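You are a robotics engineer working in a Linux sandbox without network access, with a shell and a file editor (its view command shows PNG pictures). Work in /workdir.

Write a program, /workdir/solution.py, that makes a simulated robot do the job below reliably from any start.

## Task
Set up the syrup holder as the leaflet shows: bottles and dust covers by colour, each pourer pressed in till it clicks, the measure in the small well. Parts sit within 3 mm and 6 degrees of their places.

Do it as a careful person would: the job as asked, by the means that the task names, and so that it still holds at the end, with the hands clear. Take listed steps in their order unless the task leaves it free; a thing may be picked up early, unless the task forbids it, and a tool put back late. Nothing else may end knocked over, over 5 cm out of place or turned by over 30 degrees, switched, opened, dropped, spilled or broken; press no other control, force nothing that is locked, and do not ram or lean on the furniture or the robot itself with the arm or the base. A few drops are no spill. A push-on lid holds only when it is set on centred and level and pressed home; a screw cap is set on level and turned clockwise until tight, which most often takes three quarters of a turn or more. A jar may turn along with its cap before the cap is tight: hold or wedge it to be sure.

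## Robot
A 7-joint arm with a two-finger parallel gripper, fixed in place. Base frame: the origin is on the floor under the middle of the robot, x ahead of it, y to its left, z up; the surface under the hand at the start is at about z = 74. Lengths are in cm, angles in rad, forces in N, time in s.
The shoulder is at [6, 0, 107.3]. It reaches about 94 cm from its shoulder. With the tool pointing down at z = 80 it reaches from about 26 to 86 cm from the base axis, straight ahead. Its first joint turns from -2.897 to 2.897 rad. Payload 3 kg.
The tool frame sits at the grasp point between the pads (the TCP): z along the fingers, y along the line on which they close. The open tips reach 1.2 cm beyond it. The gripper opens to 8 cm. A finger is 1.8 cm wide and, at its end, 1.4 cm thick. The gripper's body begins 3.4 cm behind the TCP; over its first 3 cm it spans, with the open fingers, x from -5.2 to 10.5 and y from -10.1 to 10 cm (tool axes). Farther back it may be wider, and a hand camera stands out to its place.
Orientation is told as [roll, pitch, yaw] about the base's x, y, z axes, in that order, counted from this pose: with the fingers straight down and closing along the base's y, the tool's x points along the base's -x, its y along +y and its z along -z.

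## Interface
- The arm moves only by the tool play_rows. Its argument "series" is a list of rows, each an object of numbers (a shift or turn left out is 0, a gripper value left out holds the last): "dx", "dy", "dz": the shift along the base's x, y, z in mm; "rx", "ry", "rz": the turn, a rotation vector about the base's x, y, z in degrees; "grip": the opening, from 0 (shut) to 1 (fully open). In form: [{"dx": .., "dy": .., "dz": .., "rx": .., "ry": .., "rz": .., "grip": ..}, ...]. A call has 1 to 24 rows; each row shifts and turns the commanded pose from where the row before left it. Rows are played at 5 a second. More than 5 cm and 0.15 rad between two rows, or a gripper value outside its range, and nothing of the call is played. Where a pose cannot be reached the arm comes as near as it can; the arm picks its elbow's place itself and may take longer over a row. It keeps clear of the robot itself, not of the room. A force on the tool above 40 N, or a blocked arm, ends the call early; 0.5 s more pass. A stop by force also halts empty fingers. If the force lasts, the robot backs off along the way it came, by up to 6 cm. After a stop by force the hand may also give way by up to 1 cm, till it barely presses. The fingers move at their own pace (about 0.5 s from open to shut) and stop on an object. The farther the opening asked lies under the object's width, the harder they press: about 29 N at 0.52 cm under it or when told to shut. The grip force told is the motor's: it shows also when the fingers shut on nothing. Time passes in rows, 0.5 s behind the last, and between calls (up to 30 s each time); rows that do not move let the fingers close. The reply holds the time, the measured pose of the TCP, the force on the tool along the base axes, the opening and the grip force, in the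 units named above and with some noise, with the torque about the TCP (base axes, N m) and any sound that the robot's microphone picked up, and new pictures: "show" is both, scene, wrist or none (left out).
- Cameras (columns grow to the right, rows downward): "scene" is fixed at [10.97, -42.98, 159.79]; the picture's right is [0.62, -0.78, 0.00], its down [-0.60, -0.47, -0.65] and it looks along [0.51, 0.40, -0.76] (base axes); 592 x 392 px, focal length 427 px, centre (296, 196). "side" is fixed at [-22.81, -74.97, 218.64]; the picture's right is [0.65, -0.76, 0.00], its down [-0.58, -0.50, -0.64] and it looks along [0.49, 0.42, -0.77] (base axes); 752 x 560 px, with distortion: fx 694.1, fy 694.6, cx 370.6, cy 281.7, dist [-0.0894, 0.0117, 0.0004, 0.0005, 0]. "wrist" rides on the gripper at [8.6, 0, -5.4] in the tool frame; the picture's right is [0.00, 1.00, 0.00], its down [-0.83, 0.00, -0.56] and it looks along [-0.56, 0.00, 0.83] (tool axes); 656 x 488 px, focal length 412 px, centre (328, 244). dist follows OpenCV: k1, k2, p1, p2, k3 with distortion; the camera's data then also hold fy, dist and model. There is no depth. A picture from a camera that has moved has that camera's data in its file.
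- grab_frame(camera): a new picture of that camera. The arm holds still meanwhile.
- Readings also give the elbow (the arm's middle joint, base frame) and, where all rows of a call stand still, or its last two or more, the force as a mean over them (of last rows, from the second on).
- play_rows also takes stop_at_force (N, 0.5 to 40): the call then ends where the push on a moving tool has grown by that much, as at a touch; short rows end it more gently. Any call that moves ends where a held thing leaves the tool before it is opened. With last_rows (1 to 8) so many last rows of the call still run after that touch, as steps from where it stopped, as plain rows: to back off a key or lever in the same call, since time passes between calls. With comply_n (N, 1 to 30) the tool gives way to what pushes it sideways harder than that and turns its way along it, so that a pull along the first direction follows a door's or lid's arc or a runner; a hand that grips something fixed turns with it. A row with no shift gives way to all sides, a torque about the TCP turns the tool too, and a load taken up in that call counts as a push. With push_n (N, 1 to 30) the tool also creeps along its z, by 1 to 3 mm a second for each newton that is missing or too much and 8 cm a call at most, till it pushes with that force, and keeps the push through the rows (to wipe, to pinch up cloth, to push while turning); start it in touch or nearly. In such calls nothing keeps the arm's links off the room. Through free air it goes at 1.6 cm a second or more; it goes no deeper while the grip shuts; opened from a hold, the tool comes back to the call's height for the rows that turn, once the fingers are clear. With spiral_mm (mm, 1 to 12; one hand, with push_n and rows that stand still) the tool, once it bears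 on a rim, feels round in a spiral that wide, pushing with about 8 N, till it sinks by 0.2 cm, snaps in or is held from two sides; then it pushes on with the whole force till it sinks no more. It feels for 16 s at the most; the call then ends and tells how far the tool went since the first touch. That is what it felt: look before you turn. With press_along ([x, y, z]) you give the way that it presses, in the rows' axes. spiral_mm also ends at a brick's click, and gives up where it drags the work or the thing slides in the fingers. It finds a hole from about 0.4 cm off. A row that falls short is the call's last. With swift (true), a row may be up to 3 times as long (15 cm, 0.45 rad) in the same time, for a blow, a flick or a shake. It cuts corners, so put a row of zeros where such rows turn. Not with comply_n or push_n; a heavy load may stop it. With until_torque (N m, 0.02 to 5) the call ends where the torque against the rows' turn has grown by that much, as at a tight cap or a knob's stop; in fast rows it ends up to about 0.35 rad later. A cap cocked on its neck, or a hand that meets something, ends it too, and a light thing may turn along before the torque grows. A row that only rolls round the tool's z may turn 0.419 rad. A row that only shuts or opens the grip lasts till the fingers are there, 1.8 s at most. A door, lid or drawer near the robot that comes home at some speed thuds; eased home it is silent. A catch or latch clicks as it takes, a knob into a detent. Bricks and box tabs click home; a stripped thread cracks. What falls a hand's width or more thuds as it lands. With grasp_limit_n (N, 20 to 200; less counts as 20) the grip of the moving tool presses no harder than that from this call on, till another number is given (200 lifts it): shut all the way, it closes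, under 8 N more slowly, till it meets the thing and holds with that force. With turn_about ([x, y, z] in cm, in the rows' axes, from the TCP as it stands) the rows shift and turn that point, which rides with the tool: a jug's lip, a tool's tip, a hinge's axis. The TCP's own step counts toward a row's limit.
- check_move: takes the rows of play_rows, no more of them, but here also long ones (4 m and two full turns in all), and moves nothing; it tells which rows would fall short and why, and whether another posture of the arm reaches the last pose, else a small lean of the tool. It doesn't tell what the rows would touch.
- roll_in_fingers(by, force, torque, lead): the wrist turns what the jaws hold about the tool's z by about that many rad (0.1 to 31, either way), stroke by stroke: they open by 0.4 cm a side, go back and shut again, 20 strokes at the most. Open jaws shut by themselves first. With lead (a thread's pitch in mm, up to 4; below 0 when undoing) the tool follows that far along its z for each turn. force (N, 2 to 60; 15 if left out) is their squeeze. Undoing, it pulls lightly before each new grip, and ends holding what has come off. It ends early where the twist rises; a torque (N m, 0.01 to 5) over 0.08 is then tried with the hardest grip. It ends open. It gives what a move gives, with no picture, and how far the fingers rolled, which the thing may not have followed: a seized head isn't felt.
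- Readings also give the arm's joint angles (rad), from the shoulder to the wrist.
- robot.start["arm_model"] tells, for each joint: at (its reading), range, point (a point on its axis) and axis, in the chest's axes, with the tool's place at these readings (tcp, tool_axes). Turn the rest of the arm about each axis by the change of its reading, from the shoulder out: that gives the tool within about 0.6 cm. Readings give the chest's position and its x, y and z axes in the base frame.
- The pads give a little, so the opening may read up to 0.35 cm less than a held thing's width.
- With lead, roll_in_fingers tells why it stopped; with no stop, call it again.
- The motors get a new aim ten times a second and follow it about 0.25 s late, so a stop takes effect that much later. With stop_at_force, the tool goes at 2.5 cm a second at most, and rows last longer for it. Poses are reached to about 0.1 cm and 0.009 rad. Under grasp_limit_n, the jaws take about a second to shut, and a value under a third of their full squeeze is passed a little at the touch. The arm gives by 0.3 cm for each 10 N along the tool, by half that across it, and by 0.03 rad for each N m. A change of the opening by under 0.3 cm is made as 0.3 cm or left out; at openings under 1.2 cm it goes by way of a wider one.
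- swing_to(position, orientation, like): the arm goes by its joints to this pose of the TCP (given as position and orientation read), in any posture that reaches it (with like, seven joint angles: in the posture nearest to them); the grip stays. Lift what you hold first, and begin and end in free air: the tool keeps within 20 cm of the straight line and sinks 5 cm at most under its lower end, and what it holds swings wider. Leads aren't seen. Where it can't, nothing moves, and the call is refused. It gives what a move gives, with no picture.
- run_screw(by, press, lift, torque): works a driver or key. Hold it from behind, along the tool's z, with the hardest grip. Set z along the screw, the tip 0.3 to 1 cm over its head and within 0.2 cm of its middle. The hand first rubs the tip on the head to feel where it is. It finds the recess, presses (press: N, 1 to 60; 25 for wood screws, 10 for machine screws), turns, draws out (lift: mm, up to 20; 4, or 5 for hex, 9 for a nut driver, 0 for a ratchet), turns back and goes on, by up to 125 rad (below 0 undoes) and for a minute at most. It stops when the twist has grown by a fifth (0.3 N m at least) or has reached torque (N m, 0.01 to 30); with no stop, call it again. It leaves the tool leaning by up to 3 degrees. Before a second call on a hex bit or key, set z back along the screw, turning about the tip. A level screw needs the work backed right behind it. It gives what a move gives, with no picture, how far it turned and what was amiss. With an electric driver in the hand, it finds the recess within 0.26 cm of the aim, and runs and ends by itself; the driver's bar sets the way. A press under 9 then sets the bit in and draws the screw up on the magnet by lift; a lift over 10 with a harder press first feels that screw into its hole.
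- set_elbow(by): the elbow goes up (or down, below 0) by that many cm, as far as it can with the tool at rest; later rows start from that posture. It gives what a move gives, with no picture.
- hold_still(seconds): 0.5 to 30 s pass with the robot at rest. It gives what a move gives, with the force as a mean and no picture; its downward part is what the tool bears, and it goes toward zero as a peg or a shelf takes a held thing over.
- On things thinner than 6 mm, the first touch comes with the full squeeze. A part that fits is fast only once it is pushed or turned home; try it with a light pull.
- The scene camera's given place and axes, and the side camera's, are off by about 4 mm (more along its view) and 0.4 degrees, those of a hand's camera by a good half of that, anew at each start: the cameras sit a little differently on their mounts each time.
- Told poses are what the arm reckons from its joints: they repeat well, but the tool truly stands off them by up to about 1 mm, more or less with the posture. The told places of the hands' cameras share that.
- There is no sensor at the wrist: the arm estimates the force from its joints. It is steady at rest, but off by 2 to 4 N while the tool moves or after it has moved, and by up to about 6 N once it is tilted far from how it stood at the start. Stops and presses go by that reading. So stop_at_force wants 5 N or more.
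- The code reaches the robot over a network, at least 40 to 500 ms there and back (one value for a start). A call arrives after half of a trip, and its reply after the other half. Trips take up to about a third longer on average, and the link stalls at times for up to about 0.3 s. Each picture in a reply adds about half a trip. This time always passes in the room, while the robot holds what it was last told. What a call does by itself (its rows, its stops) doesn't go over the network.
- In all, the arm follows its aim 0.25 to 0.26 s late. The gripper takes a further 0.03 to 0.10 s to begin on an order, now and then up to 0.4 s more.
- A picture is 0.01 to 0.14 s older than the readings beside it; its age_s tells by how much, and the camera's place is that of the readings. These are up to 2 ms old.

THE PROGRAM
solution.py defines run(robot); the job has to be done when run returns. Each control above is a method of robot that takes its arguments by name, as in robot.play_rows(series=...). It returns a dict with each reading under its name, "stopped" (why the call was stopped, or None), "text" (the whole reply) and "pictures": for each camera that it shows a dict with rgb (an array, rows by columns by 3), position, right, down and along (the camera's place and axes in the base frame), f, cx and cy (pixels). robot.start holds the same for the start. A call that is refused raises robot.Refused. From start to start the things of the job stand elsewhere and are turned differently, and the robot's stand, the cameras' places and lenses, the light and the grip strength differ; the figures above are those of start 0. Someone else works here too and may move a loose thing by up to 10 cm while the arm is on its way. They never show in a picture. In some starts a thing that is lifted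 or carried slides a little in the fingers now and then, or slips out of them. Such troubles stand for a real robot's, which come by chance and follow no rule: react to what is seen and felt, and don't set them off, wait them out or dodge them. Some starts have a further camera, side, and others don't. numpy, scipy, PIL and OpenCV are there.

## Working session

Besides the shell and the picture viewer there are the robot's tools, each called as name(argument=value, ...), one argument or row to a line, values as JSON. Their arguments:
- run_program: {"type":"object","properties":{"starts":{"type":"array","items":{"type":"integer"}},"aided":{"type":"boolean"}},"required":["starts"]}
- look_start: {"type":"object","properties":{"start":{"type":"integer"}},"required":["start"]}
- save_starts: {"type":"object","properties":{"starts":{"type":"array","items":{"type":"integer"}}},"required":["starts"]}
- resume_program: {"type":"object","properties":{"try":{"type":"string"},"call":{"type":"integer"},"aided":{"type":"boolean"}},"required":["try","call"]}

Start 0 reads:
clock: 0.0
position: [36.91, 31.5, 100.74]
orientation: [0.0, 0.0, 0.0]
wrist_force: [0.0, 0.0, 0.0]
torque: [0.0, 0.0, 0.0]
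gripper_width: 7.99
grasp_force: 0.1
joint angles: [0.777, -0.234, 0.017, 2.508, 0.007, 0.867, 0.791]
elbow: [6.39, 0.59, 140.0]
chest position: [-0.0, 0.0, 107.29]
chest axes: [[1.0, 0.0, 0.0], [0.0, 1.0, 0.0], [0.0, 0.0, 1.0]]
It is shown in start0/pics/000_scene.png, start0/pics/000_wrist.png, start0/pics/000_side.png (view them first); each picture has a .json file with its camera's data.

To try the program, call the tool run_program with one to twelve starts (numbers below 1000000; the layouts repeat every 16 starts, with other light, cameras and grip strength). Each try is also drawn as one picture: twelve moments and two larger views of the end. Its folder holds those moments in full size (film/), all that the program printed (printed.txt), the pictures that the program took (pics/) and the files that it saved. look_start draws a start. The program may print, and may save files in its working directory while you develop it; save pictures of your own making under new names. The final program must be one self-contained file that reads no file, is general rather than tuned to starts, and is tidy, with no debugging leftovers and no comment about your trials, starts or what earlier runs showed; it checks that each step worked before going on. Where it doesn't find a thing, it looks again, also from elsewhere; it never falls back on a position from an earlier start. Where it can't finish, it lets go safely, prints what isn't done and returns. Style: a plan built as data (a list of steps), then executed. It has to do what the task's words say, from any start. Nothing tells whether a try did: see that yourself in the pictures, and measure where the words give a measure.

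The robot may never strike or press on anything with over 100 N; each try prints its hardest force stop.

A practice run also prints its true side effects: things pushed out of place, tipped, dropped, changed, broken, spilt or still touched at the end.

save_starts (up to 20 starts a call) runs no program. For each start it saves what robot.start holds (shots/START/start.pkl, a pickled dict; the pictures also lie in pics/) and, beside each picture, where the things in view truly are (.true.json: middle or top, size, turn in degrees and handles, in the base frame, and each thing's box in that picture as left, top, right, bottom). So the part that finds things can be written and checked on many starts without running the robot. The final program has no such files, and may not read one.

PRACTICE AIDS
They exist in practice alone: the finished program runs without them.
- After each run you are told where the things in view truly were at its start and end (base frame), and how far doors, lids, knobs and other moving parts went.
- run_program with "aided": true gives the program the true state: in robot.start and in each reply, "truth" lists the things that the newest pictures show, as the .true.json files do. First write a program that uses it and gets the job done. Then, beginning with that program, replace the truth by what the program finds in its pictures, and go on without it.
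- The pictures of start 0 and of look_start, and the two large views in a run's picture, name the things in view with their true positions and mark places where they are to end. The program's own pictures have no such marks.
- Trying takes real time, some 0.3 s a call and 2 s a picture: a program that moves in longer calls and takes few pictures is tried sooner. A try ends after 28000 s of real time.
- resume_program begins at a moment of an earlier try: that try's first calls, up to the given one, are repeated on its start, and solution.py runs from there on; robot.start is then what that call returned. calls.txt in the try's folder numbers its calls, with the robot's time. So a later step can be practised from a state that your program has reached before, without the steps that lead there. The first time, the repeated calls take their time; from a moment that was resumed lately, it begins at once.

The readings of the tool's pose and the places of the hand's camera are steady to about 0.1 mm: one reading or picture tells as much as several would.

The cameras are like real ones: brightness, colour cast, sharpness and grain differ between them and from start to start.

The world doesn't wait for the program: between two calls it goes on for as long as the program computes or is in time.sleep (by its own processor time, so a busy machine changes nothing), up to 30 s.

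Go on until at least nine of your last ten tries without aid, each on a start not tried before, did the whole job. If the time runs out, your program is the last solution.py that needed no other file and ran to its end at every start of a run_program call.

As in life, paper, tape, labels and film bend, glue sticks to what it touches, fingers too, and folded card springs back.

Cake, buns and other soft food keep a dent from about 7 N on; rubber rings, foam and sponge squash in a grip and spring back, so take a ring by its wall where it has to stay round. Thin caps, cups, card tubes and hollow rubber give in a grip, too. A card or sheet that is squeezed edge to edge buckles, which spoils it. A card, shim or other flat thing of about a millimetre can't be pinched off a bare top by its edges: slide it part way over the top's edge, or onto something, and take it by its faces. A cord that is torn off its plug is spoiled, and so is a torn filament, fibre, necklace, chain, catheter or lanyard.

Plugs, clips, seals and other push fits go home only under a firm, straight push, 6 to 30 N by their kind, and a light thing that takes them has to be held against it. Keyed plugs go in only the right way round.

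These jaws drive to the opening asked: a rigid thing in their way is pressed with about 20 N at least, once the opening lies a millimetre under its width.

```bash
cd /workdir; ls -laR . | head -50; cat start0/pics/*.json; nproc; free -g; python3 --version; pip list 2>/dev/null
```

```text
.:
total 16
drwxr-xr-x  4 agent agent 4096 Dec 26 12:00 .
drwxr-xr-x 22 root  root  4096 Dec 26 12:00 ..
drwxr-xr-x  2 agent agent 4096 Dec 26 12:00 pics
drwxr-xr-x  3 agent agent 4096 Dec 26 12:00 start0

./pics:
total 8
drwxr-xr-x 2 agent agent 4096 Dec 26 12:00 .
drwxr-xr-x 4 agent agent 4096 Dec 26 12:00 ..

./start0:
total 12
drwxr-xr-x 3 agent agent 4096 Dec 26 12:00 .
drwxr-xr-x 4 agent agent 4096 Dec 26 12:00 ..
drwxr-xr-x 2 agent agent 4096 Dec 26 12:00 pics

./start0/pics:
total 1384
drwxr-xr-x 2 agent agent   4096 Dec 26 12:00 .
drwxr-xr-x 3 agent agent   4096 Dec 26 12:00 ..
-rw-r--r-- 1 agent agent    197 Jan  1  1970 000_scene.json
-rw-r--r-- 1 agent agent 384523 Jan  1  1970 000_scene.png
-rw-r--r-- 1 agent agent    276 Jan  1  1970 000_side.json
-rw-r--r-- 1 agent agent 656154 Jan  1  1970 000_side.png
-rw-r--r-- 1 agent agent    192 Jan  1  1970 000_wrist.json
-rw-r--r-- 1 agent agent 349020 Jan  1  1970 000_wrist.png
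{"position": [10.97, -42.98, 159.79], "right": [0.6204, -0.7843, 0.0], "down": [-0.5966, -0.4719, -0.6491], "along": [0.5091, 0.4027, -0.7607], "f": 426.7, "cx": 296.0, "cy": 196.0, "age_s": 0.053}{"position": [-22.81, -74.97, 218.64], "right": [0.6533, -0.7571, 0.0], "down": [-0.5804, -0.5008, -0.6422], "along": [0.4862, 0.4195, -0.7666], "f": 694.1, "cx": 370.6, "cy": 281.7, "fy": 694.6, "dist": [-0.0894, 0.0117, 0.0004, 0.0005, 0], "model": "radial", "age_s": 0.051}{"position": [28.32, 31.5, 106.25], "right": [0.0005, 1.0, 0.0009], "down": [0.8268, -0.0008, 0.5625], "along": [0.5625, 0.0005, -0.8268], "f": 411.7, "cx": 328.0, "cy": 244.0, "age_s": 0.033}2
               total        used        free      shared  buff/cache   available
Mem:               3           0           3           0           0           3
Swap:              0           0           0
Python 3.13.15
```

View /workdir/start0/pics/000_scene.png

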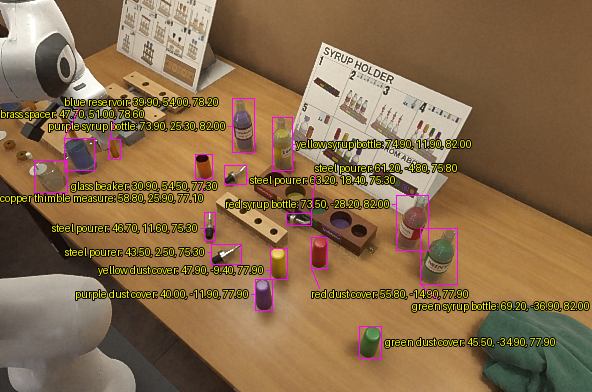

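View /workdir/start0/pics/000_wrist.png

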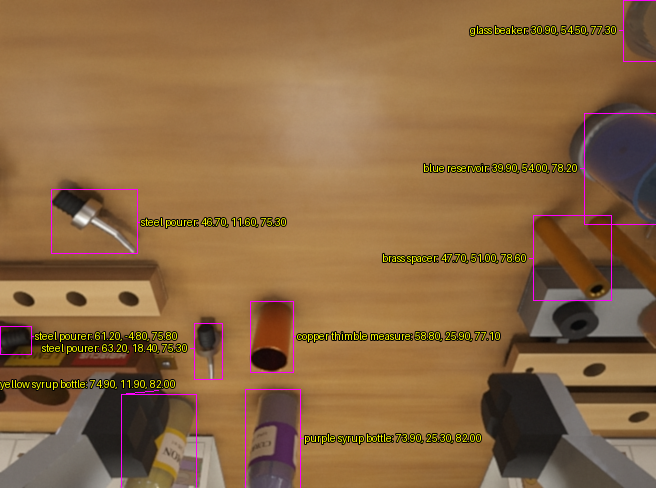

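View /workdir/start0/pics/000_side.png

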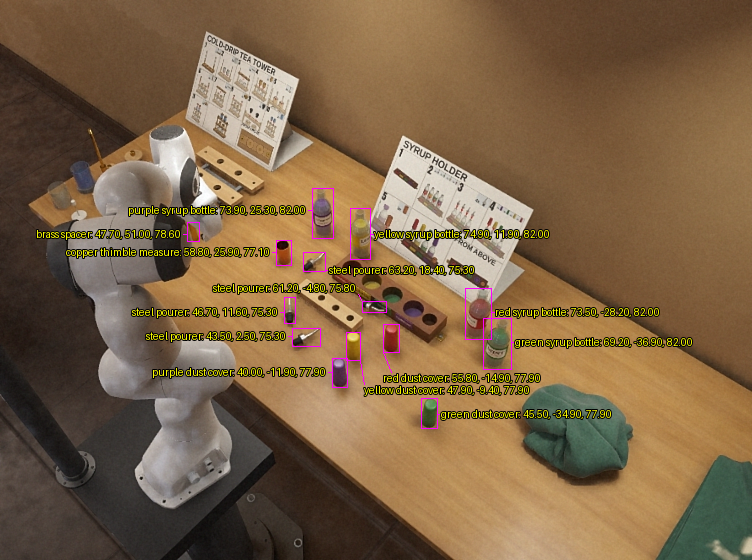

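save_starts(
  starts=[0,1,2,3,4,5,6,7,8,9,10,11,12,13,14,15],
)

```text
shots/0: start.pkl, pics/000_scene.true.json, pics/000_wrist.true.json, pics/000_side.true.json
shots/1: start.pkl, pics/000_scene.true.json, pics/000_wrist.true.json, pics/000_side.true.json
shots/2: start.pkl, pics/000_scene.true.json, pics/000_wrist.true.json, pics/000_side.true.json
shots/3: start.pkl, pics/000_scene.true.json, pics/000_wrist.true.json, pics/000_side.true.json
shots/4: start.pkl, pics/000_scene.true.json, pics/000_wrist.true.json, pics/000_side.true.json
shots/5: start.pkl, pics/000_scene.true.json, pics/000_wrist.true.json, pics/000_side.true.json
shots/6: start.pkl, pics/000_scene.true.json, pics/000_wrist.true.json, pics/000_side.true.json
shots/7: start.pkl, pics/000_scene.true.json, pics/000_wrist.true.json, pics/000_side.true.json
shots/8: start.pkl, pics/000_scene.true.json, pics/000_wrist.true.json, pics/000_side.true.json
shots/9: start.pkl, pics/000_scene.true.json, pics/000_wrist.true.json, pics/000_side.true.json
shots/10: start.pkl, pics/000_scene.true.json, pics/000_wrist.true.json, pics/000_side.true.json
shots/11: start.pkl, pics/000_scene.true.json, pics/000_wrist.true.json, pics/000_side.true.json
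shots/12: start.pkl, pics/000_scene.true.json, pics/000_wrist.true.json, pics/000_side.true.json
shots/13: start.pkl, pics/000_scene.true.json, pics/000_wrist.true.json, pics/000_side.true.json
shots/14: start.pkl, pics/000_scene.true.json, pics/000_wrist.true.json, pics/000_side.true.json
shots/15: start.pkl, pics/000_scene.true.json, pics/000_wrist.true.json, pics/000_side.true.json
```

```bash
cd /workdir; cat shots/0/pics/000_scene.true.json; echo; cat shots/0/pics/000_side.true.json; echo; python3 -c "
import pickle
d=pickle.load(open('shots/0/start.pkl','rb'))
for k,v in d.items():
    if k=='pictures':
        for c,p in v.items(): print(c,{a:(b if a!='rgb' else b.shape) for a,b in p.items()})
    else: print(k,repr(v))
"
```

```text
{"time_s": 0.0, "things": [{"name": "red syrup bottle", "centre": [73.5, -28.2, 82.0], "size": [5.2, 5.2, 16.0], "yaw": -125.0, "tilt": 0, "foot_top_z": [74.0, 90.0], "box": [396, 195, 428, 250]}, {"name": "red dust cover", "centre": [55.8, -14.9, 77.9], "size": [3.6, 3.6, 7.9], "yaw": -116.0, "tilt": 0, "foot_top_z": [74.0, 81.9], "box": [311, 237, 327, 268]}, {"name": "yellow syrup bottle", "centre": [74.9, 11.9, 82.0], "size": [5.2, 5.2, 16.0], "yaw": -172.0, "tilt": 0, "foot_top_z": [74.0, 90.0], "box": [272, 117, 292, 170]}, {"name": "yellow dust cover", "centre": [47.9, -9.4, 77.9], "size": [3.6, 3.6, 7.9], "yaw": -145.0, "tilt": 0, "foot_top_z": [74.0, 81.9], "box": [270, 248, 287, 279]}, {"name": "green syrup bottle", "centre": [69.2, -36.9, 82.0], "size": [5.2, 5.2, 16.0], "yaw": -69.0, "tilt": 0, "foot_top_z": [74.0, 90.0], "box": [420, 228, 457, 284]}, {"name": "green dust cover", "centre": [45.5, -34.9, 77.9], "size": [3.6, 3.6, 7.9], "yaw": 88.0, "tilt": 0, "foot_top_z": [74.0, 81.9], "box": [359, 326, 381, 358]}, {"name":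 "purple syrup bottle", "centre": [73.9, 25.3, 82.0], "size": [5.2, 5.2, 16.0], "yaw": 143.0, "tilt": 0, "foot_top_z": [74.0, 90.0], "box": [232, 98, 254, 152]}, {"name": "purple dust cover", "centre": [40.0, -11.9, 77.9], "size": [3.6, 3.6, 7.9], "yaw": -113.0, "tilt": 0, "foot_top_z": [74.0, 81.9], "box": [255, 279, 272, 310]}, {"name": "copper thimble measure", "centre": [58.8, 25.9, 77.1], "size": [3.6, 3.6, 6.2], "yaw": 94.0, "tilt": 0, "foot_top_z": [74.0, 80.2], "box": [195, 154, 212, 179]}, {"name": "steel pourer", "centre": [63.2, 18.4, 75.3], "size": [2.8, 2.8, 7.6], "yaw": -3.0, "tilt": 92, "foot_top_z": [73.8, 76.9], "box": [224, 165, 246, 184]}, {"name": "steel pourer", "centre": [46.7, 11.6, 75.3], "size": [2.8, 2.8, 7.6], "yaw": 44.0, "tilt": 92, "foot_top_z": [73.8, 76.9], "box": [204, 212, 215, 240]}, {"name": "steel pourer", "centre": [43.5, 2.5, 75.3], "size": [2.8, 2.8, 7.6], "yaw": -93.0, "tilt": 92, "foot_top_z": [73.6, 77.1], "box": [211, 244, 241, 264]}, {"name": "steel pourer", "centre": [61.2, -4.8, 75.8], "size": [2.8, 2.8, 7.6], "yaw": 33.0, "tilt": 72, "foot_top_z": [72.9, 78.8], "box": [286, 213, 311, 225]}, {"name": "brass spacer", "centre": [47.7, 51.0, 78.6], "size": [1.8, 1.7, 9.2], "yaw": -90.0, "tilt": 0, "foot_top_z": [74.0, 83.2], "box": [109, 139, 120, 159]}, {"name": "blue reservoir", "centre": [39.9, 54.0, 78.2], "size": [5.6, 5.6, 7.9], "yaw": -90.0, "tilt": 0, "foot_top_z": [74.3, 82.2], "box": [64, 138, 94, 170]}, {"name": "glass beaker", "centre": [30.9, 54.5, 77.3], "size": [5.6, 5.6, 6.6], "yaw": -90.0, "tilt": 0, "foot_top_z": [74.0, 80.6], "box": [34, 160, 67, 192]}]}
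{"time_s": 0.0, "things": [{"name": "red syrup bottle", "centre": [73.5, -28.2, 82.0], "size": [5.2, 5.2, 16.0], "yaw": -125.0, "tilt": 0, "foot_top_z": [74.0, 90.0], "box": [465, 288, 491, 339]}, {"name": "red dust cover", "centre": [55.8, -14.9, 77.9], "size": [3.6, 3.6, 7.9], "yaw": -116.0, "tilt": 0, "foot_top_z": [74.0, 81.9], "box": [383, 324, 399, 352]}, {"name": "yellow syrup bottle", "centre": [74.9, 11.9, 82.0], "size": [5.2, 5.2, 16.0], "yaw": -172.0, "tilt": 0, "foot_top_z": [74.0, 90.0], "box": [350, 208, 370, 259]}, {"name": "yellow dust cover", "centre": [47.9, -9.4, 77.9], "size": [3.6, 3.6, 7.9], "yaw": -145.0, "tilt": 0, "foot_top_z": [74.0, 81.9], "box": [346, 332, 360, 360]}, {"name": "green syrup bottle", "centre": [69.2, -36.9, 82.0], "size": [5.2, 5.2, 16.0], "yaw": -69.0, "tilt": 0, "foot_top_z": [74.0, 90.0], "box": [483, 318, 511, 369]}, {"name": "green dust cover", "centre": [45.5, -34.9, 77.9], "size": [3.6, 3.6, 7.9], "yaw": 88.0, "tilt": 0, "foot_top_z": [74.0, 81.9], "box": [421, 398, 437, 428]}, {"name": "purple syrup bottle", "centre": [73.9, 25.3, 82.0], "size": [5.2, 5.2, 16.0], "yaw": 143.0, "tilt": 0, "foot_top_z": [74.0, 90.0], "box": [312, 188, 333, 238]}, {"name": "purple dust cover", "centre": [40.0, -11.9, 77.9], "size": [3.6, 3.6, 7.9], "yaw": -113.0, "tilt": 0, "foot_top_z": [74.0, 81.9], "box": [332, 358, 347, 387]}, {"name": "copper thimble measure", "centre": [58.8, 25.9, 77.1], "size": [3.6, 3.6, 6.2], "yaw": 94.0, "tilt": 0, "foot_top_z": [74.0, 80.2], "box": [276, 240, 291, 265]}, {"name": "steel pourer", "centre": [63.2, 18.4, 75.3], "size": [2.8, 2.8, 7.6], "yaw": -3.0, "tilt": 92, "foot_top_z": [73.8, 76.9], "box": [303, 252, 325, 271]}, {"name": "steel pourer", "centre": [46.7, 11.6, 75.3], "size": [2.8, 2.8, 7.6], "yaw":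 44.0, "tilt": 92, "foot_top_z": [73.8, 76.9], "box": [284, 297, 295, 323]}, {"name": "steel pourer", "centre": [43.5, 2.5, 75.3], "size": [2.8, 2.8, 7.6], "yaw": -93.0, "tilt": 92, "foot_top_z": [73.6, 77.1], "box": [292, 328, 320, 346]}, {"name": "steel pourer", "centre": [61.2, -4.8, 75.8], "size": [2.8, 2.8, 7.6], "yaw": 33.0, "tilt": 72, "foot_top_z": [72.9, 78.8], "box": [362, 301, 386, 312]}, {"name": "brass spacer", "centre": [47.7, 51.0, 78.6], "size": [1.8, 1.7, 9.2], "yaw": -90.0, "tilt": 0, "foot_top_z": [74.0, 83.2], "box": [187, 222, 199, 241]}, {"name": "blue reservoir", "centre": [39.9, 54.0, 78.2], "size": [5.6, 5.6, 7.9], "yaw": -90.0, "tilt": 0, "foot_top_z": [74.3, 82.2]}, {"name": "glass beaker", "centre": [30.9, 54.5, 77.3], "size": [5.6, 5.6, 6.6], "yaw": -90.0, "tilt": 0, "foot_top_z": [74.0, 80.6]}]}
stopped None
text 'clock: 0.0\nposition: [36.91, 31.5, 100.74]\norientation: [0.0, 0.0, 0.0]\nwrist_force: [0.0, 0.0, 0.0]\ntorque: [0.0, 0.0, 0.0]\ngripper_width: 7.99\ngrasp_force: 0.1\njoint angles: [0.777, -0.234, 0.017, 2.508, 0.007, 0.867, 0.791]\nelbow: [6.39, 0.59, 140.0]\nchest position: [-0.0, 0.0, 107.29]\nchest axes: [[1.0, 0.0, 0.0], [0.0, 1.0, 0.0], [0.0, 0.0, 1.0]]'
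clock 0.0
position [36.91, 31.5, 100.74]
orientation [0.0, 0.0, 0.0]
wrist_force [0.0, 0.0, 0.0]
torque [0.0, 0.0, 0.0]
gripper_width 7.99
grasp_force 0.1
joint angles [0.777, -0.234, 0.017, 2.508, 0.007, 0.867, 0.791]
elbow [6.39, 0.59, 140.0]
chest position [-0.0, 0.0, 107.29]
chest axes [[1.0, 0.0, 0.0], [0.0, 1.0, 0.0], [0.0, 0.0, 1.0]]
scene {'position': array([ 10.97, -42.98, 159.79]), 'right': array([ 0.6204, -0.7843,  0.    ]), 'down': array([-0.5966, -0.4719, -0.6491]), 'along': array([ 0.5091,  0.4027, -0.7607]), 'f': 426.7, 'cx': 296.0, 'cy': 196.0, 'age_s': 0.053, 'rgb': (392, 592, 3)}
wrist {'position': array([ 28.32,  31.5 , 106.25]), 'right': array([5.e-04, 1.e+00, 9.e-04]), 'down': array([ 8.268e-01, -8.000e-04,  5.625e-01]), 'along': array([ 5.625e-01,  5.000e-04, -8.268e-01]), 'f': 411.7, 'cx': 328.0, 'cy': 244.0, 'age_s': 0.033, 'rgb': (488, 656, 3)}
side {'position': array([-22.81, -74.97, 218.64]), 'right': array([ 0.6533, -0.7571,  0.    ]), 'down': array([-0.5804, -0.5008, -0.6422]), 'along': array([ 0.4862,  0.4195, -0.7666]), 'f': 694.1, 'cx': 370.6, 'cy': 281.7, 'fy': 694.6, 'dist': array([-0.0894,  0.0117,  0.0004,  0.0005,  0.    ]), 'model': 'radial', 'age_s': 0.051, 'rgb': (560, 752, 3)}
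arm_model {'at': [0.77702, -0.2344, 0.01763, 2.50821, 0.00646, 0.8676, 0.79063], 'range': [[-2.86234, 2.86234], [-1.72788, 1.72788], [-2.86234, 2.86234], [0.10472, 3.03687], [-2.86234, 2.86234], [-0.57596, 3.12414], [-3.64774, 2.07694]], 'point': [[6.0, 0.0, 0.0], [6.0, 0.0, 0.0], [0.77, -5.15, 30.74], [6.38, 0.58, 32.65], [30.71, 25.23, 14.12], [30.71, 25.23, 14.12], [36.9, 31.49, 3.43]], 'axis': [[0.0, 0.0, 1.0], [-0.7012, 0.713, 0.0], [-0.1656, -0.1629, 0.9726], [-0.7134, 0.7008, -0.0041], [0.5366, 0.5424, -0.6465], [-0.7104, 0.7038, 0.0008], [-0.0003, 0.0008, -1.0]], 'slides': [False, False, False, False, False, False, False], 'tcp': [36.89, 31.5, -6.57], 'tool_axes': [[-1.0, 0.0005, 0.0003], [0.0005, 1.0, 0.0008], [-0.0003, 0.0008, -1.0]]}
```

```bash
cd /workdir; mkdir -p v; python3 -c "
from PIL import Image
for k in range(4):
    W=Image.new('RGB',(592*2,392*2))
    for i in range(4):
        W.paste(Image.open(f'shots/{k*4+i}/pics/000_scene.png'),((i%2)*592,(i//2)*392))
    W.save(f'v/sc{k}.png')
im=Image.open('shots/0/pics/000_scene.png').crop((180,30,490,370)).resize((1240,1360),Image.LANCZOS).save('v/a.png')
"
```

```text
(no output)
```

View /workdir/v/a.png

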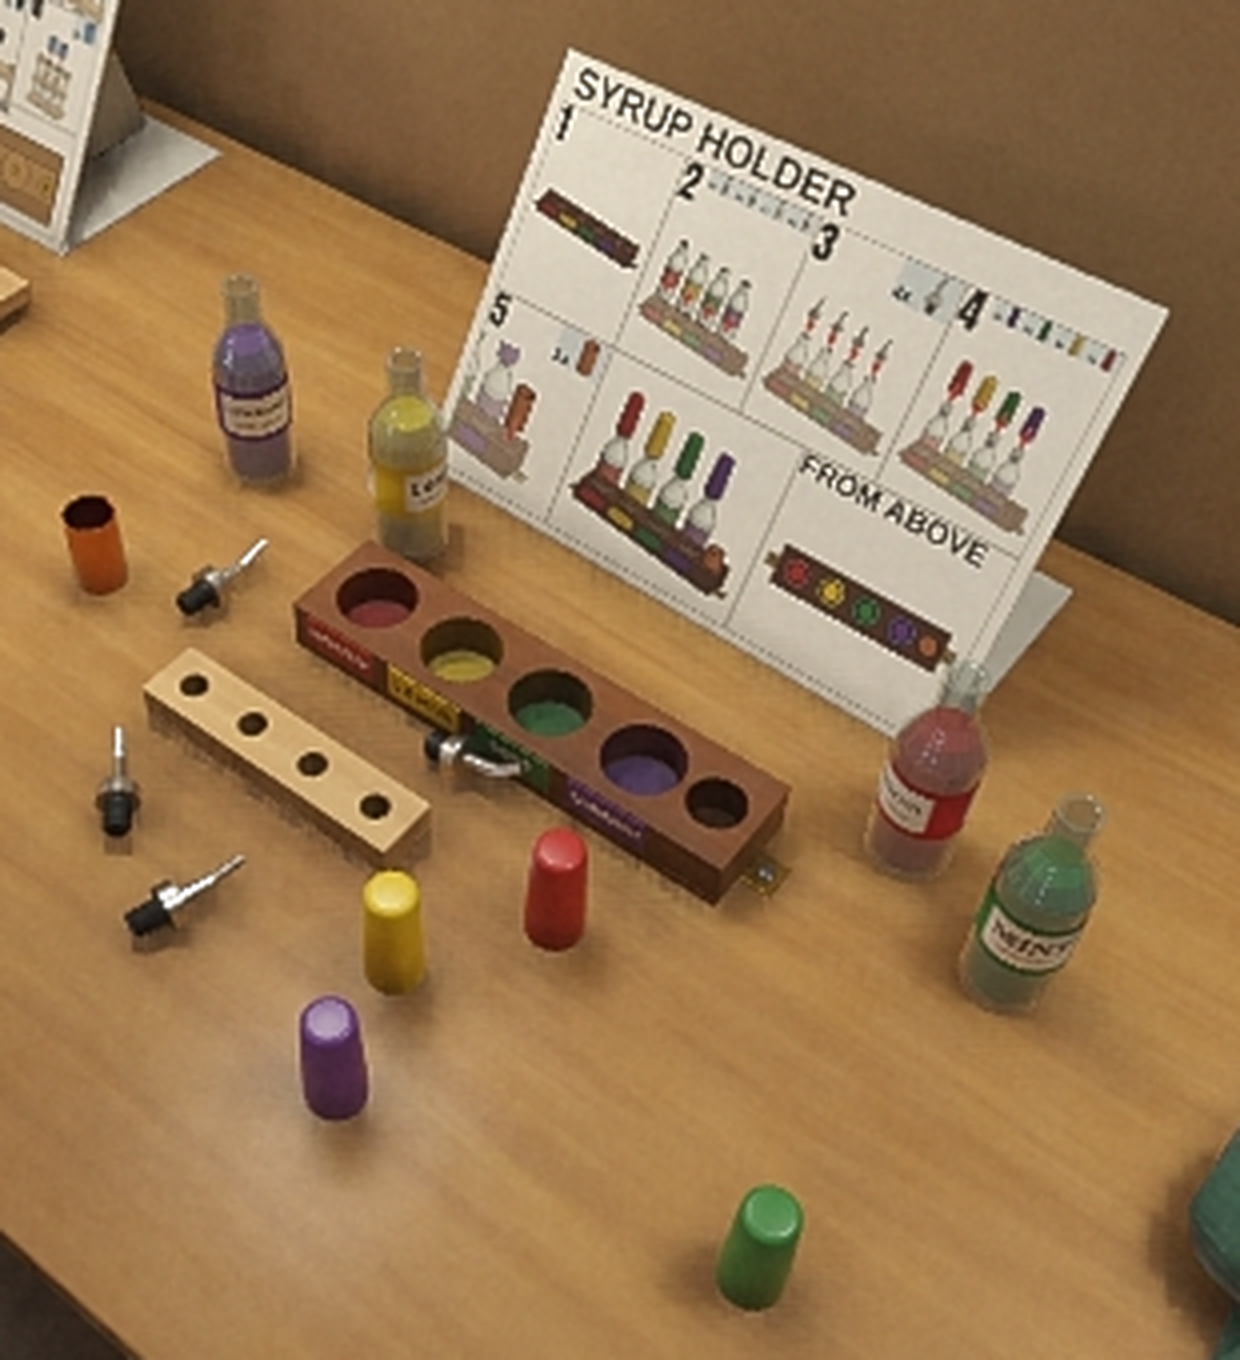

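View /workdir/v/sc0.png

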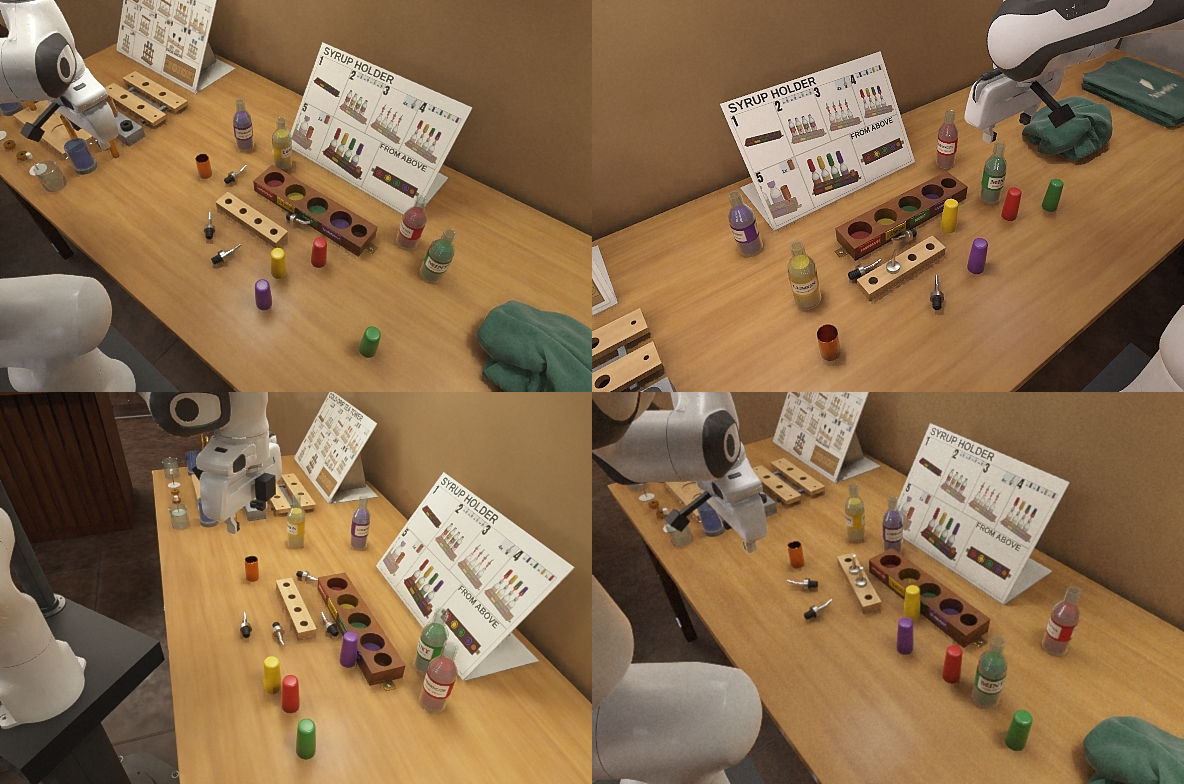

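View /workdir/v/sc1.png

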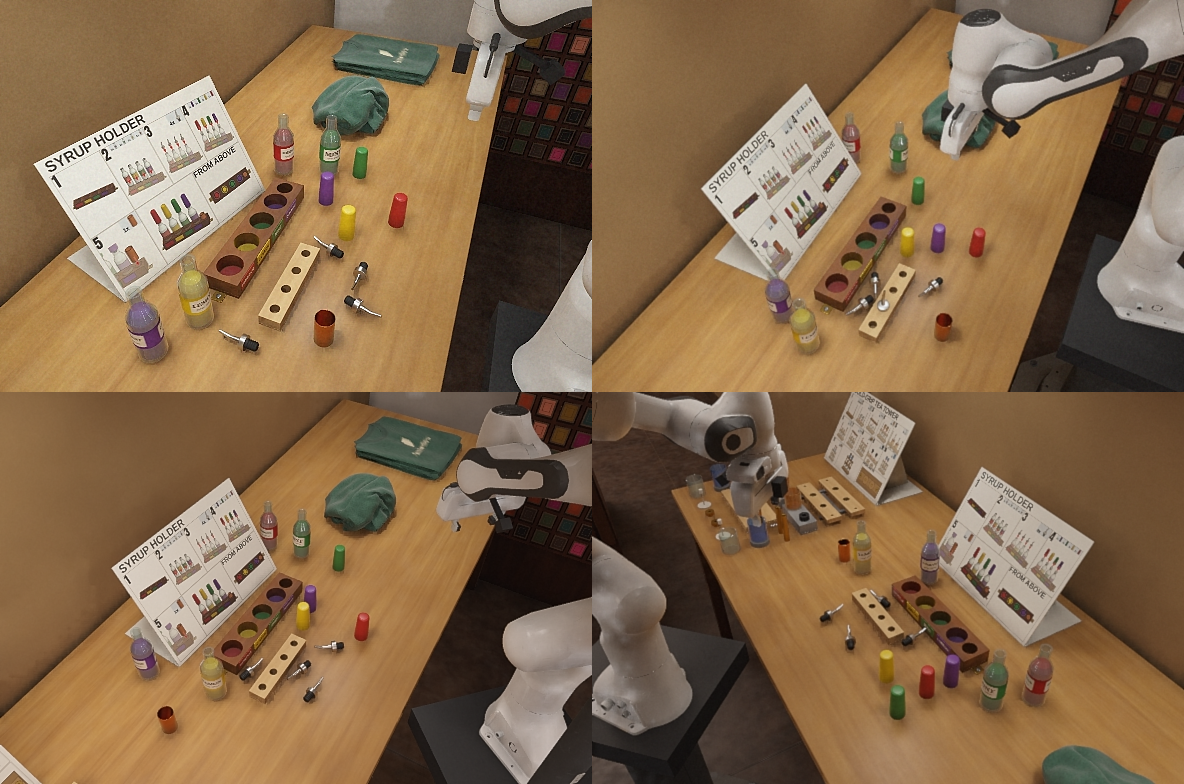

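View /workdir/v/sc2.png

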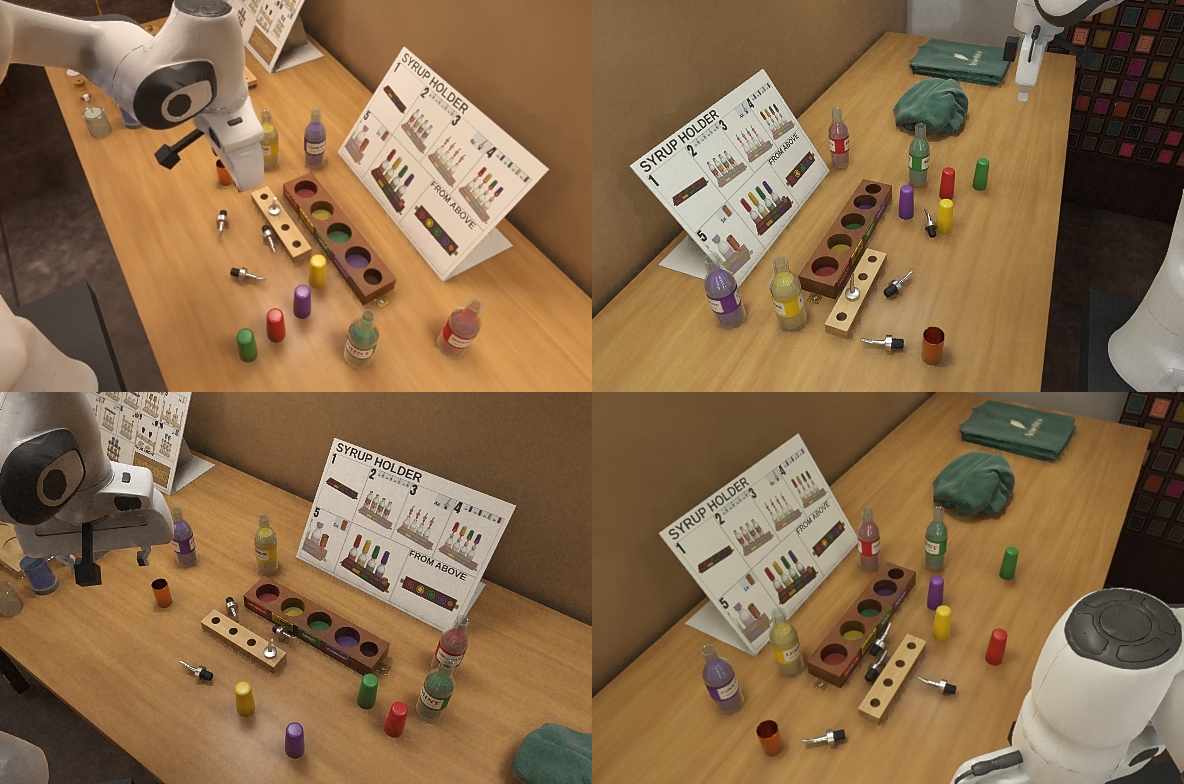

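View /workdir/v/sc3.png

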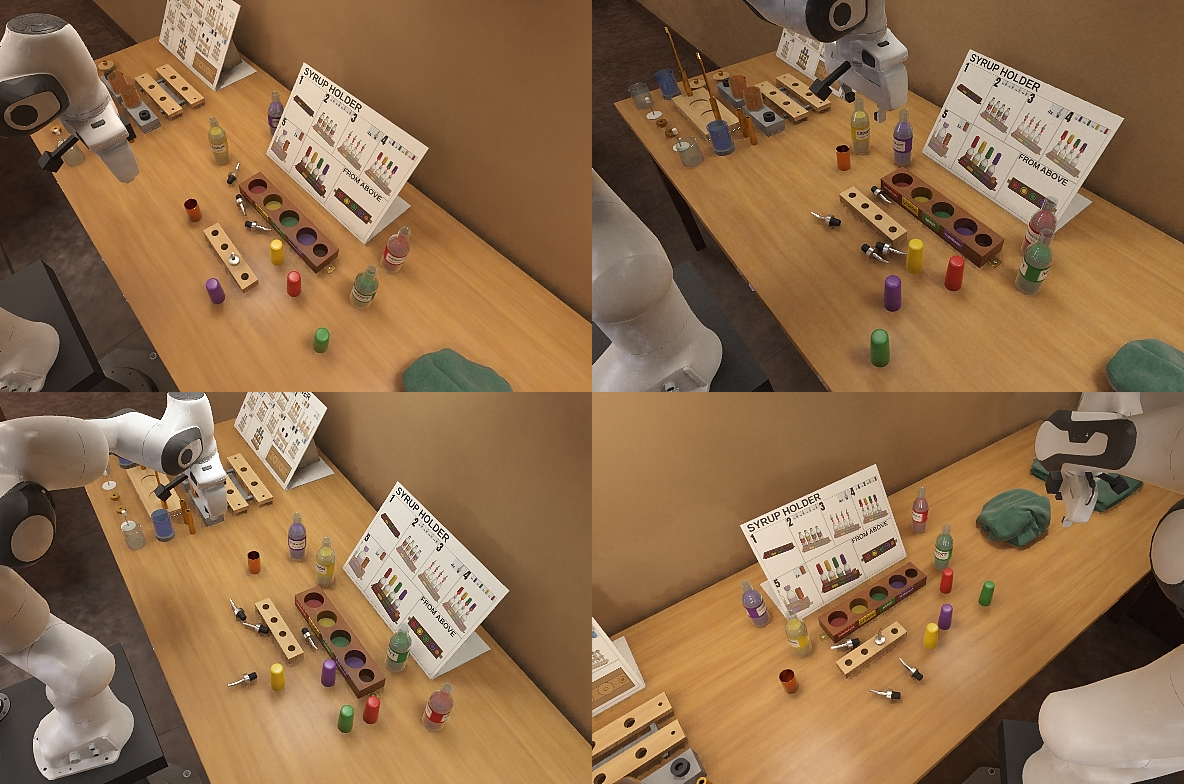

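```bash
cd /workdir; cat > tr.py <<'E'
import json,glob,sys,pickle
def things(s):
    out={}
    for f in sorted(glob.glob(f'/workdir/shots/{s}/pics/*.true.json')):
        for t in json.load(open(f))['things']:
            out[(t['name'],tuple(t['centre']))]=t
    return list(out.values())
if __name__=='__main__':
  for s in sys.argv[1:]:
    d=pickle.load(open(f'shots/{s}/start.pkl','rb'))
    print('--',s,d['position'],d['pictures']['scene']['position'],d['pictures']['scene']['f'],d['pictures']['wrist']['f'],list(d['pictures']),d['chest position'])
    T=things(s)
    print('  B',[(t['name'][0],t['centre'][:2]) for t in T if 'bottle' in t['name']], [t['foot_top_z'] for t in T if 'bottle' in t['name']][0])
    print('  C',[(t['name'][0],t['centre'][:2]) for t in T if 'cover' in t['name'] or 'measure' in t['name']])
    print('  P',[(t['centre'],t['yaw'],t['tilt']) for t in T if 'pourer' in t['name']])
E
python3 tr.py $(seq 0 15)
```

```text
-- 0 [36.91, 31.5, 100.74] [ 10.97 -42.98 159.79] 426.7 411.7 ['scene', 'wrist', 'side'] [-0.0, 0.0, 107.29]
  B [('r', [73.5, -28.2]), ('y', [74.9, 11.9]), ('g', [69.2, -36.9]), ('p', [73.9, 25.3])] [74.0, 90.0]
  C [('r', [55.8, -14.9]), ('y', [47.9, -9.4]), ('g', [45.5, -34.9]), ('p', [40.0, -11.9]), ('c', [58.8, 25.9])]
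  P [([63.2, 18.4, 75.3], -3.0, 92), ([46.7, 11.6, 75.3], 44.0, 92), ([43.5, 2.5, 75.3], -93.0, 92), ([61.2, -4.8, 75.8], 33.0, 72)]
-- 1 [49.5, -9.42, 104.99] [  8.29  47.41 148.74] 444.6 411.7 ['scene', 'wrist', 'side'] [0.0, 0.01, 107.3]
  B [('r', [76.4, -22.1]), ('y', [60.2, 29.4]), ('g', [59.4, -21.6]), ('p', [79.7, 32.9])] [74.0, 90.0]
  C [('r', [52.1, -20.4]), ('y', [57.9, -6.4]), ('g', [48.3, -30.6]), ('p', [45.8, -3.0]), ('c', [47.8, 31.7])]
  P [([58.6, 16.5, 75.3], -95.0, 92), ([54.4, 12.5, 78.3], -90.0, 0), ([45.3, 8.5, 75.3], -41.0, 92), ([60.6, 5.0, 75.9], -113.0, 72), ([54.4, 10.0, 75.3], -90.0, 0)]
-- 2 [34.98, 33.6, 106.0] [ 74.92 -22.23 143.55] 420.0 411.7 ['scene', 'wrist', 'side'] [0.0, 0.01, 107.29]
  B [('r', [75.3, 34.9]), ('y', [24.6, 72.1]), ('g', [71.8, 43.3]), ('p', [41.4, 80.6])] [74.0, 90.0]
  C [('r', [50.9, 20.7]), ('y', [45.5, 22.9]), ('g', [57.9, 13.7]), ('p', [56.4, 36.6]), ('c', [22.0, 51.8])]
  P [([36.4, 57.9, 75.3], 1.0, 92), ([31.4, 34.4, 75.3], 127.0, 92), ([40.1, 35.3, 75.3], 33.0, 92), ([48.4, 44.0, 75.3], 64.0, 92), ([38.5, 45.5, 75.3], -45.0, 0)]
-- 3 [32.64, 35.91, 99.17] [  9.61 -35.81 147.96] 456.5 411.7 ['scene', 'wrist', 'side'] [-0.0, 0.01, 107.3]
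  B [('r', [77.7, -8.4]), ('y', [69.1, 50.9]), ('g', [56.8, -7.7]), ('p', [72.9, 39.6])] [74.0, 90.0]
  C [('r', [55.3, 0.0]), ('y', [60.7, 18.0]), ('g', [53.8, -17.2]), ('p', [53.0, 11.4]), ('c', [50.2, 50.6])]
  P [([46.5, 41.9, 75.3], 134.0, 92), ([58.1, 36.3, 78.3], -107.0, 0), ([56.6, 31.5, 78.3], -107.0, 0), ([44.8, 31.7, 75.3], 4.0, 92), ([57.3, 33.9, 75.3], -107.0, 0)]
-- 4 [29.91, -22.71, 109.72] [ 30.42  54.3  147.1 ] 470.8 411.7 ['scene', 'wrist', 'side'] [0.01, 0.01, 107.3]
  B [('r', [71.7, -35.1]), ('y', [67.2, 13.2]), ('g', [60.8, -39.0]), ('p', [71.1, 22.1])] [74.0, 90.0]
  C [('r', [39.9, -26.8]), ('y', [49.1, -18.3]), ('g', [53.0, -40.8]), ('p', [57.3, -27.6]), ('c', [44.5, 8.2])]
  P [([58.0, 15.2, 75.3], -1.0, 92), ([42.8, -6.7, 75.3], 88.0, 92), ([39.7, 0.2, 75.3], -115.0, 92), ([51.2, -12.1, 75.3], -96.0, 92)]
-- 5 [49.22, 4.63, 106.26] [ 23.97  90.52 180.8 ] 538.5 411.7 ['scene', 'wrist', 'side'] [-0.01, 0.0, 107.3]
  B [('r', [86.5, -9.6]), ('y', [65.5, 46.8]), ('g', [72.7, -12.2]), ('p', [74.5, 43.1])] [74.0, 90.0]
  C [('r', [41.9, 6.4]), ('y', [57.2, 14.2]), ('g', [62.3, -3.0]), ('p', [51.0, 9.6]), ('c', [40.4, 31.5])]
  P [([59.7, 34.3, 75.3], 68.0, 92), ([54.4, 32.5, 78.3], -90.0, 0), ([58.9, 27.9, 75.3], 120.0, 92), ([47.4, 22.5, 75.3], 147.0, 92), ([54.4, 30.0, 75.3], -90.0, 0)]
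-- 6 [41.82, 0.0, 105.44] [-41.73  65.86 185.51] 538.5 411.7 ['scene', 'wrist', 'side'] [-0.01, -0.01, 107.29]
  B [('r', [81.1, 40.7]), ('y', [32.9, 65.2]), ('g', [75.0, 32.2]), ('p', [42.7, 80.2])] [74.0, 90.0]
  C [('r', [40.0, 25.6]), ('y', [47.4, 39.4]), ('g', [66.2, 23.2]), ('p', [52.9, 35.9]), ('c', [26.2, 76.9])]
  P [([26.6, 42.4, 75.3], -50.0, 92), ([36.1, 55.5, 75.3], -57.0, 92), ([32.5, 44.8, 75.3], -164.0, 92), ([37.8, 35.2, 75.3], 4.0, 92)]
-- 7 [21.18, 34.3, 105.96] [ 75.95 -61.2  170.15] 538.5 411.7 ['scene', 'wrist', 'side'] [0.0, 0.0, 107.3]
  B [('r', [86.6, 22.3]), ('y', [35.7, 58.0]), ('g', [77.6, 18.4]), ('p', [55.3, 58.4])] [74.0, 90.0]
  C [('r', [63.2, 17.6]), ('y', [53.3, 19.7]), ('g', [58.2, 10.5]), ('p', [67.9, 22.1]), ('c', [29.0, 61.4])]
  P [([34.1, 36.3, 75.3], 61.0, 92), ([44.5, 45.0, 75.3], 146.0, 92), ([41.4, 28.7, 75.3], -169.0, 92), ([56.8, 33.2, 75.3], -21.0, 92), ([45.5, 38.5, 75.3], -45.0, 0)]
-- 8 [46.75, 10.23, 102.53] [ 29.49 -42.5  160.37] 472.5 411.7 ['scene', 'wrist', 'side'] [-0.0, 0.0, 107.3]
  B [('r', [72.4, -26.2]), ('y', [64.6, 32.6]), ('g', [56.2, -19.2]), ('p', [74.7, 27.4])] [74.0, 90.0]
  C [('r', [45.0, -8.1]), ('y', [57.6, -2.3]), ('g', [38.7, -9.0]), ('p', [51.6, -6.4]), ('c', [52.7, 32.2])]
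  P [([46.1, 19.4, 75.3], -120.0, 92), ([57.6, 16.2, 78.3], -90.0, 0), ([53.5, 10.6, 75.3], -177.0, 92), ([45.7, 5.0, 75.3], -123.0, 92), ([57.6, 13.7, 75.3], -90.0, 0)]
-- 9 [36.75, -31.65, 106.2] [ 34.2   56.43 146.03] 460.7 411.7 ['scene', 'wrist', 'side'] [-0.01, -0.0, 107.3]
  B [('r', [80.8, -36.1]), ('y', [68.1, 13.5]), ('g', [58.8, -35.7]), ('p', [79.0, 16.8])] [74.0, 90.0]
  C [('r', [50.3, -31.8]), ('y', [47.9, -20.0]), ('g', [43.3, -38.4]), ('p', [57.5, -21.8]), ('c', [41.8, 11.9])]
  P [([50.5, 13.1, 75.3], 15.0, 92), ([58.9, 6.4, 78.3], -90.0, 0), ([51.9, -0.4, 75.3], -115.0, 92), ([51.1, -19.4, 75.8], -5.0, 73)]
-- 10 [33.86, -17.52, 109.63] [-21.32 -36.4  160.36] 492.1 411.7 ['scene', 'wrist', 'side'] [-0.0, -0.01, 107.32]
  B [('r', [29.1, -75.2]), ('y', [64.1, -42.8]), ('g', [20.6, -69.1]), ('p', [69.9, -23.5])] [74.0, 90.0]
  C [('r', [17.9, -61.1]), ('y', [26.5, -34.1]), ('g', [24.4, -57.5]), ('p', [17.0, -42.1]), ('c', [56.7, -18.1])]
  P [([50.4, -33.6, 75.3], -168.0, 92), ([36.1, -24.9, 75.3], 54.0, 92), ([41.7, -44.2, 75.9], 8.0, 72), ([36.7, -40.2, 78.3], -135.0, 0), ([42.0, -34.9, 75.3], -135.0, 0)]
-- 11 [8.85, 41.3, 100.97] [ -7.86  63.05 153.85] 487.1 411.7 ['scene', 'wrist', 'side'] [-0.0, 0.0, 107.31]
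  B [('r', [80.3, 41.0]), ('y', [54.8, 64.4]), ('g', [75.7, 25.8]), ('p', [49.8, 76.7])] [74.0, 90.0]
  C [('r', [44.8, 24.5]), ('y', [53.7, 32.5]), ('g', [66.6, 10.7]), ('p', [62.4, 30.7]), ('c', [38.4, 70.0])]
  P [([36.7, 61.2, 75.3], 86.0, 92), ([41.4, 38.4, 75.3], 52.0, 92), ([49.0, 47.9, 75.3], 32.0, 92), ([54.8, 45.3, 75.9], 102.0, 72)]
-- 12 [42.68, 6.48, 105.61] [ 37.62 -53.74 161.26] 373.0 411.7 ['scene', 'wrist', 'side'] [0.01, -0.01, 107.28]
  B [('r', [84.1, -36.6]), ('y', [71.1, 21.3]), ('g', [71.6, -38.2]), ('p', [91.2, 19.2])] [74.0, 90.0]
  C [('r', [60.8, -26.2]), ('y', [62.8, -17.2]), ('g', [57.1, -39.8]), ('p', [45.6, -15.8]), ('c', [53.5, 7.5])]
  P [([70.0, 12.6, 75.3], 32.0, 92), ([65.0, 1.5, 75.3], -108.0, 92), ([53.5, -11.8, 78.3], -94.0, 0), ([64.4, -7.1, 75.3], -135.0, 92), ([53.7, -9.3, 75.3], -94.0, 0)]
-- 13 [54.35, 6.19, 104.86] [ 10.57 -51.11 148.07] 424.1 411.7 ['scene', 'wrist', 'side'] [0.0, -0.0, 107.31]
  B [('r', [75.1, -26.3]), ('y', [69.9, 28.6]), ('g', [66.9, -30.9]), ('p', [75.2, 16.9])] [74.0, 90.0]
  C [('r', [55.3, -20.5]), ('y', [52.2, -12.1]), ('g', [33.5, -22.7]), ('p', [42.6, -15.8]), ('c', [61.2, 25.2])]
  P [([45.3, 11.2, 75.3], 116.0, 92), ([60.5, 8.3, 75.3], -93.0, 92), ([47.3, -5.1, 75.3], -4.0, 92), ([51.0, -6.3, 75.3], -142.0, 92), ([54.4, 5.0, 75.3], -90.0, 0)]
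-- 14 [46.6, 25.79, 106.62] [ 21.01 -69.48 191.48] 538.5 411.7 ['scene', 'wrist', 'side'] [-0.0, 0.0, 107.29]
  B [('r', [75.1, -34.6]), ('y', [74.4, 15.5]), ('g', [76.2, -17.3]), ('p', [71.9, 27.6])] [74.0, 90.0]
  C [('r', [62.6, -26.8]), ('y', [47.2, -8.9]), ('g', [56.3, -25.9]), ('p', [58.7, -13.7]), ('c', [58.2, 28.0])]
  P [([47.4, 16.1, 75.3], 96.0, 92), ([39.7, -4.5, 75.3], 178.0, 92), ([49.3, 8.7, 75.3], 35.0, 92), ([60.3, -1.9, 75.3], -13.0, 92), ([54.4, 5.0, 75.3], -90.0, 0)]
-- 15 [7.33, -49.88, 107.77] [ 38.36  24.68 165.36] 393.7 411.7 ['scene', 'wrist', 'side'] [0.02, 0.01, 107.3]
  B [('r', [39.7, -77.7]), ('y', [67.9, -26.7]), ('g', [31.7, -61.2]), ('p', [81.7, -34.6])] [74.0, 90.0]
  C [('r', [30.3, -51.3]), ('y', [34.0, -31.9]), ('g', [18.9, -47.8]), ('p', [30.4, -38.4]), ('c', [67.7, -15.6])]
  P [([44.5, -15.8, 75.3], -3.0, 92), ([56.4, -28.3, 75.3], 24.0, 92), ([47.3, -29.6, 78.3], -135.0, 0), ([38.9, -23.0, 75.3], -117.0, 92)]
```

```bash
cd /workdir; python3 -c "
from tr import *
seen={}
for s in range(16):
    for t in things(s):
        k=(t['name'],tuple(t['size']))
        if k not in seen: seen[k]=1; print(s,t)
"
```

```text
0 {'name': 'red syrup bottle', 'centre': [73.5, -28.2, 82.0], 'size': [5.2, 5.2, 16.0], 'yaw': -125.0, 'tilt': 0, 'foot_top_z': [74.0, 90.0]}
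0 {'name': 'red dust cover', 'centre': [55.8, -14.9, 77.9], 'size': [3.6, 3.6, 7.9], 'yaw': -116.0, 'tilt': 0, 'foot_top_z': [74.0, 81.9]}
0 {'name': 'yellow syrup bottle', 'centre': [74.9, 11.9, 82.0], 'size': [5.2, 5.2, 16.0], 'yaw': -172.0, 'tilt': 0, 'foot_top_z': [74.0, 90.0], 'box': [121, 394, 196, 488]}
0 {'name': 'yellow dust cover', 'centre': [47.9, -9.4, 77.9], 'size': [3.6, 3.6, 7.9], 'yaw': -145.0, 'tilt': 0, 'foot_top_z': [74.0, 81.9]}
0 {'name': 'green syrup bottle', 'centre': [69.2, -36.9, 82.0], 'size': [5.2, 5.2, 16.0], 'yaw': -69.0, 'tilt': 0, 'foot_top_z': [74.0, 90.0]}
0 {'name': 'green dust cover', 'centre': [45.5, -34.9, 77.9], 'size': [3.6, 3.6, 7.9], 'yaw': 88.0, 'tilt': 0, 'foot_top_z': [74.0, 81.9]}
0 {'name': 'purple syrup bottle', 'centre': [73.9, 25.3, 82.0], 'size': [5.2, 5.2, 16.0], 'yaw': 143.0, 'tilt': 0, 'foot_top_z': [74.0, 90.0], 'box': [245, 389, 300, 488]}
0 {'name': 'purple dust cover', 'centre': [40.0, -11.9, 77.9], 'size': [3.6, 3.6, 7.9], 'yaw': -113.0, 'tilt': 0, 'foot_top_z': [74.0, 81.9]}
0 {'name': 'copper thimble measure', 'centre': [58.8, 25.9, 77.1], 'size': [3.6, 3.6, 6.2], 'yaw': 94.0, 'tilt': 0, 'foot_top_z': [74.0, 80.2], 'box': [250, 301, 293, 372]}
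0 {'name': 'steel pourer', 'centre': [63.2, 18.4, 75.3], 'size': [2.8, 2.8, 7.6], 'yaw': -3.0, 'tilt': 92, 'foot_top_z': [73.8, 76.9], 'box': [194, 323, 222, 379]}
0 {'name': 'brass spacer', 'centre': [47.7, 51.0, 78.6], 'size': [1.8, 1.7, 9.2], 'yaw': -90.0, 'tilt': 0, 'foot_top_z': [74.0, 83.2], 'box': [533, 215, 611, 300]}
0 {'name': 'blue reservoir', 'centre': [39.9, 54.0, 78.2], 'size': [5.6, 5.6, 7.9], 'yaw': -90.0, 'tilt': 0, 'foot_top_z': [74.3, 82.2], 'box': [584, 113, 656, 224]}
0 {'name': 'glass beaker', 'centre': [30.9, 54.5, 77.3], 'size': [5.6, 5.6, 6.6], 'yaw': -90.0, 'tilt': 0, 'foot_top_z': [74.0, 80.6], 'box': [623, 0, 656, 61]}
1 {'name': 'pourer block', 'centre': [54.4, 10.0, 75.3], 'size': [20.0, 4.4, 2.6], 'yaw': -90.0, 'tilt': 0, 'foot_top_z': [74.0, 76.6], 'box': [430, 122, 656, 180]}
13 {'name': 'leaflet', 'centre': [90.6, -5.6, 87.3], 'size': [42.0, 19.3, 26.5], 'yaw': -91.0, 'tilt': 0, 'foot_top_z': [74.0, 100.5], 'box': [18, 312, 417, 488]}Traceback (most recent call last):
  File "<string>", line 6, in <module>
    k=(t['name'],tuple(t['size']))
                       ~^^^^^^^^
KeyError: 'size'
```

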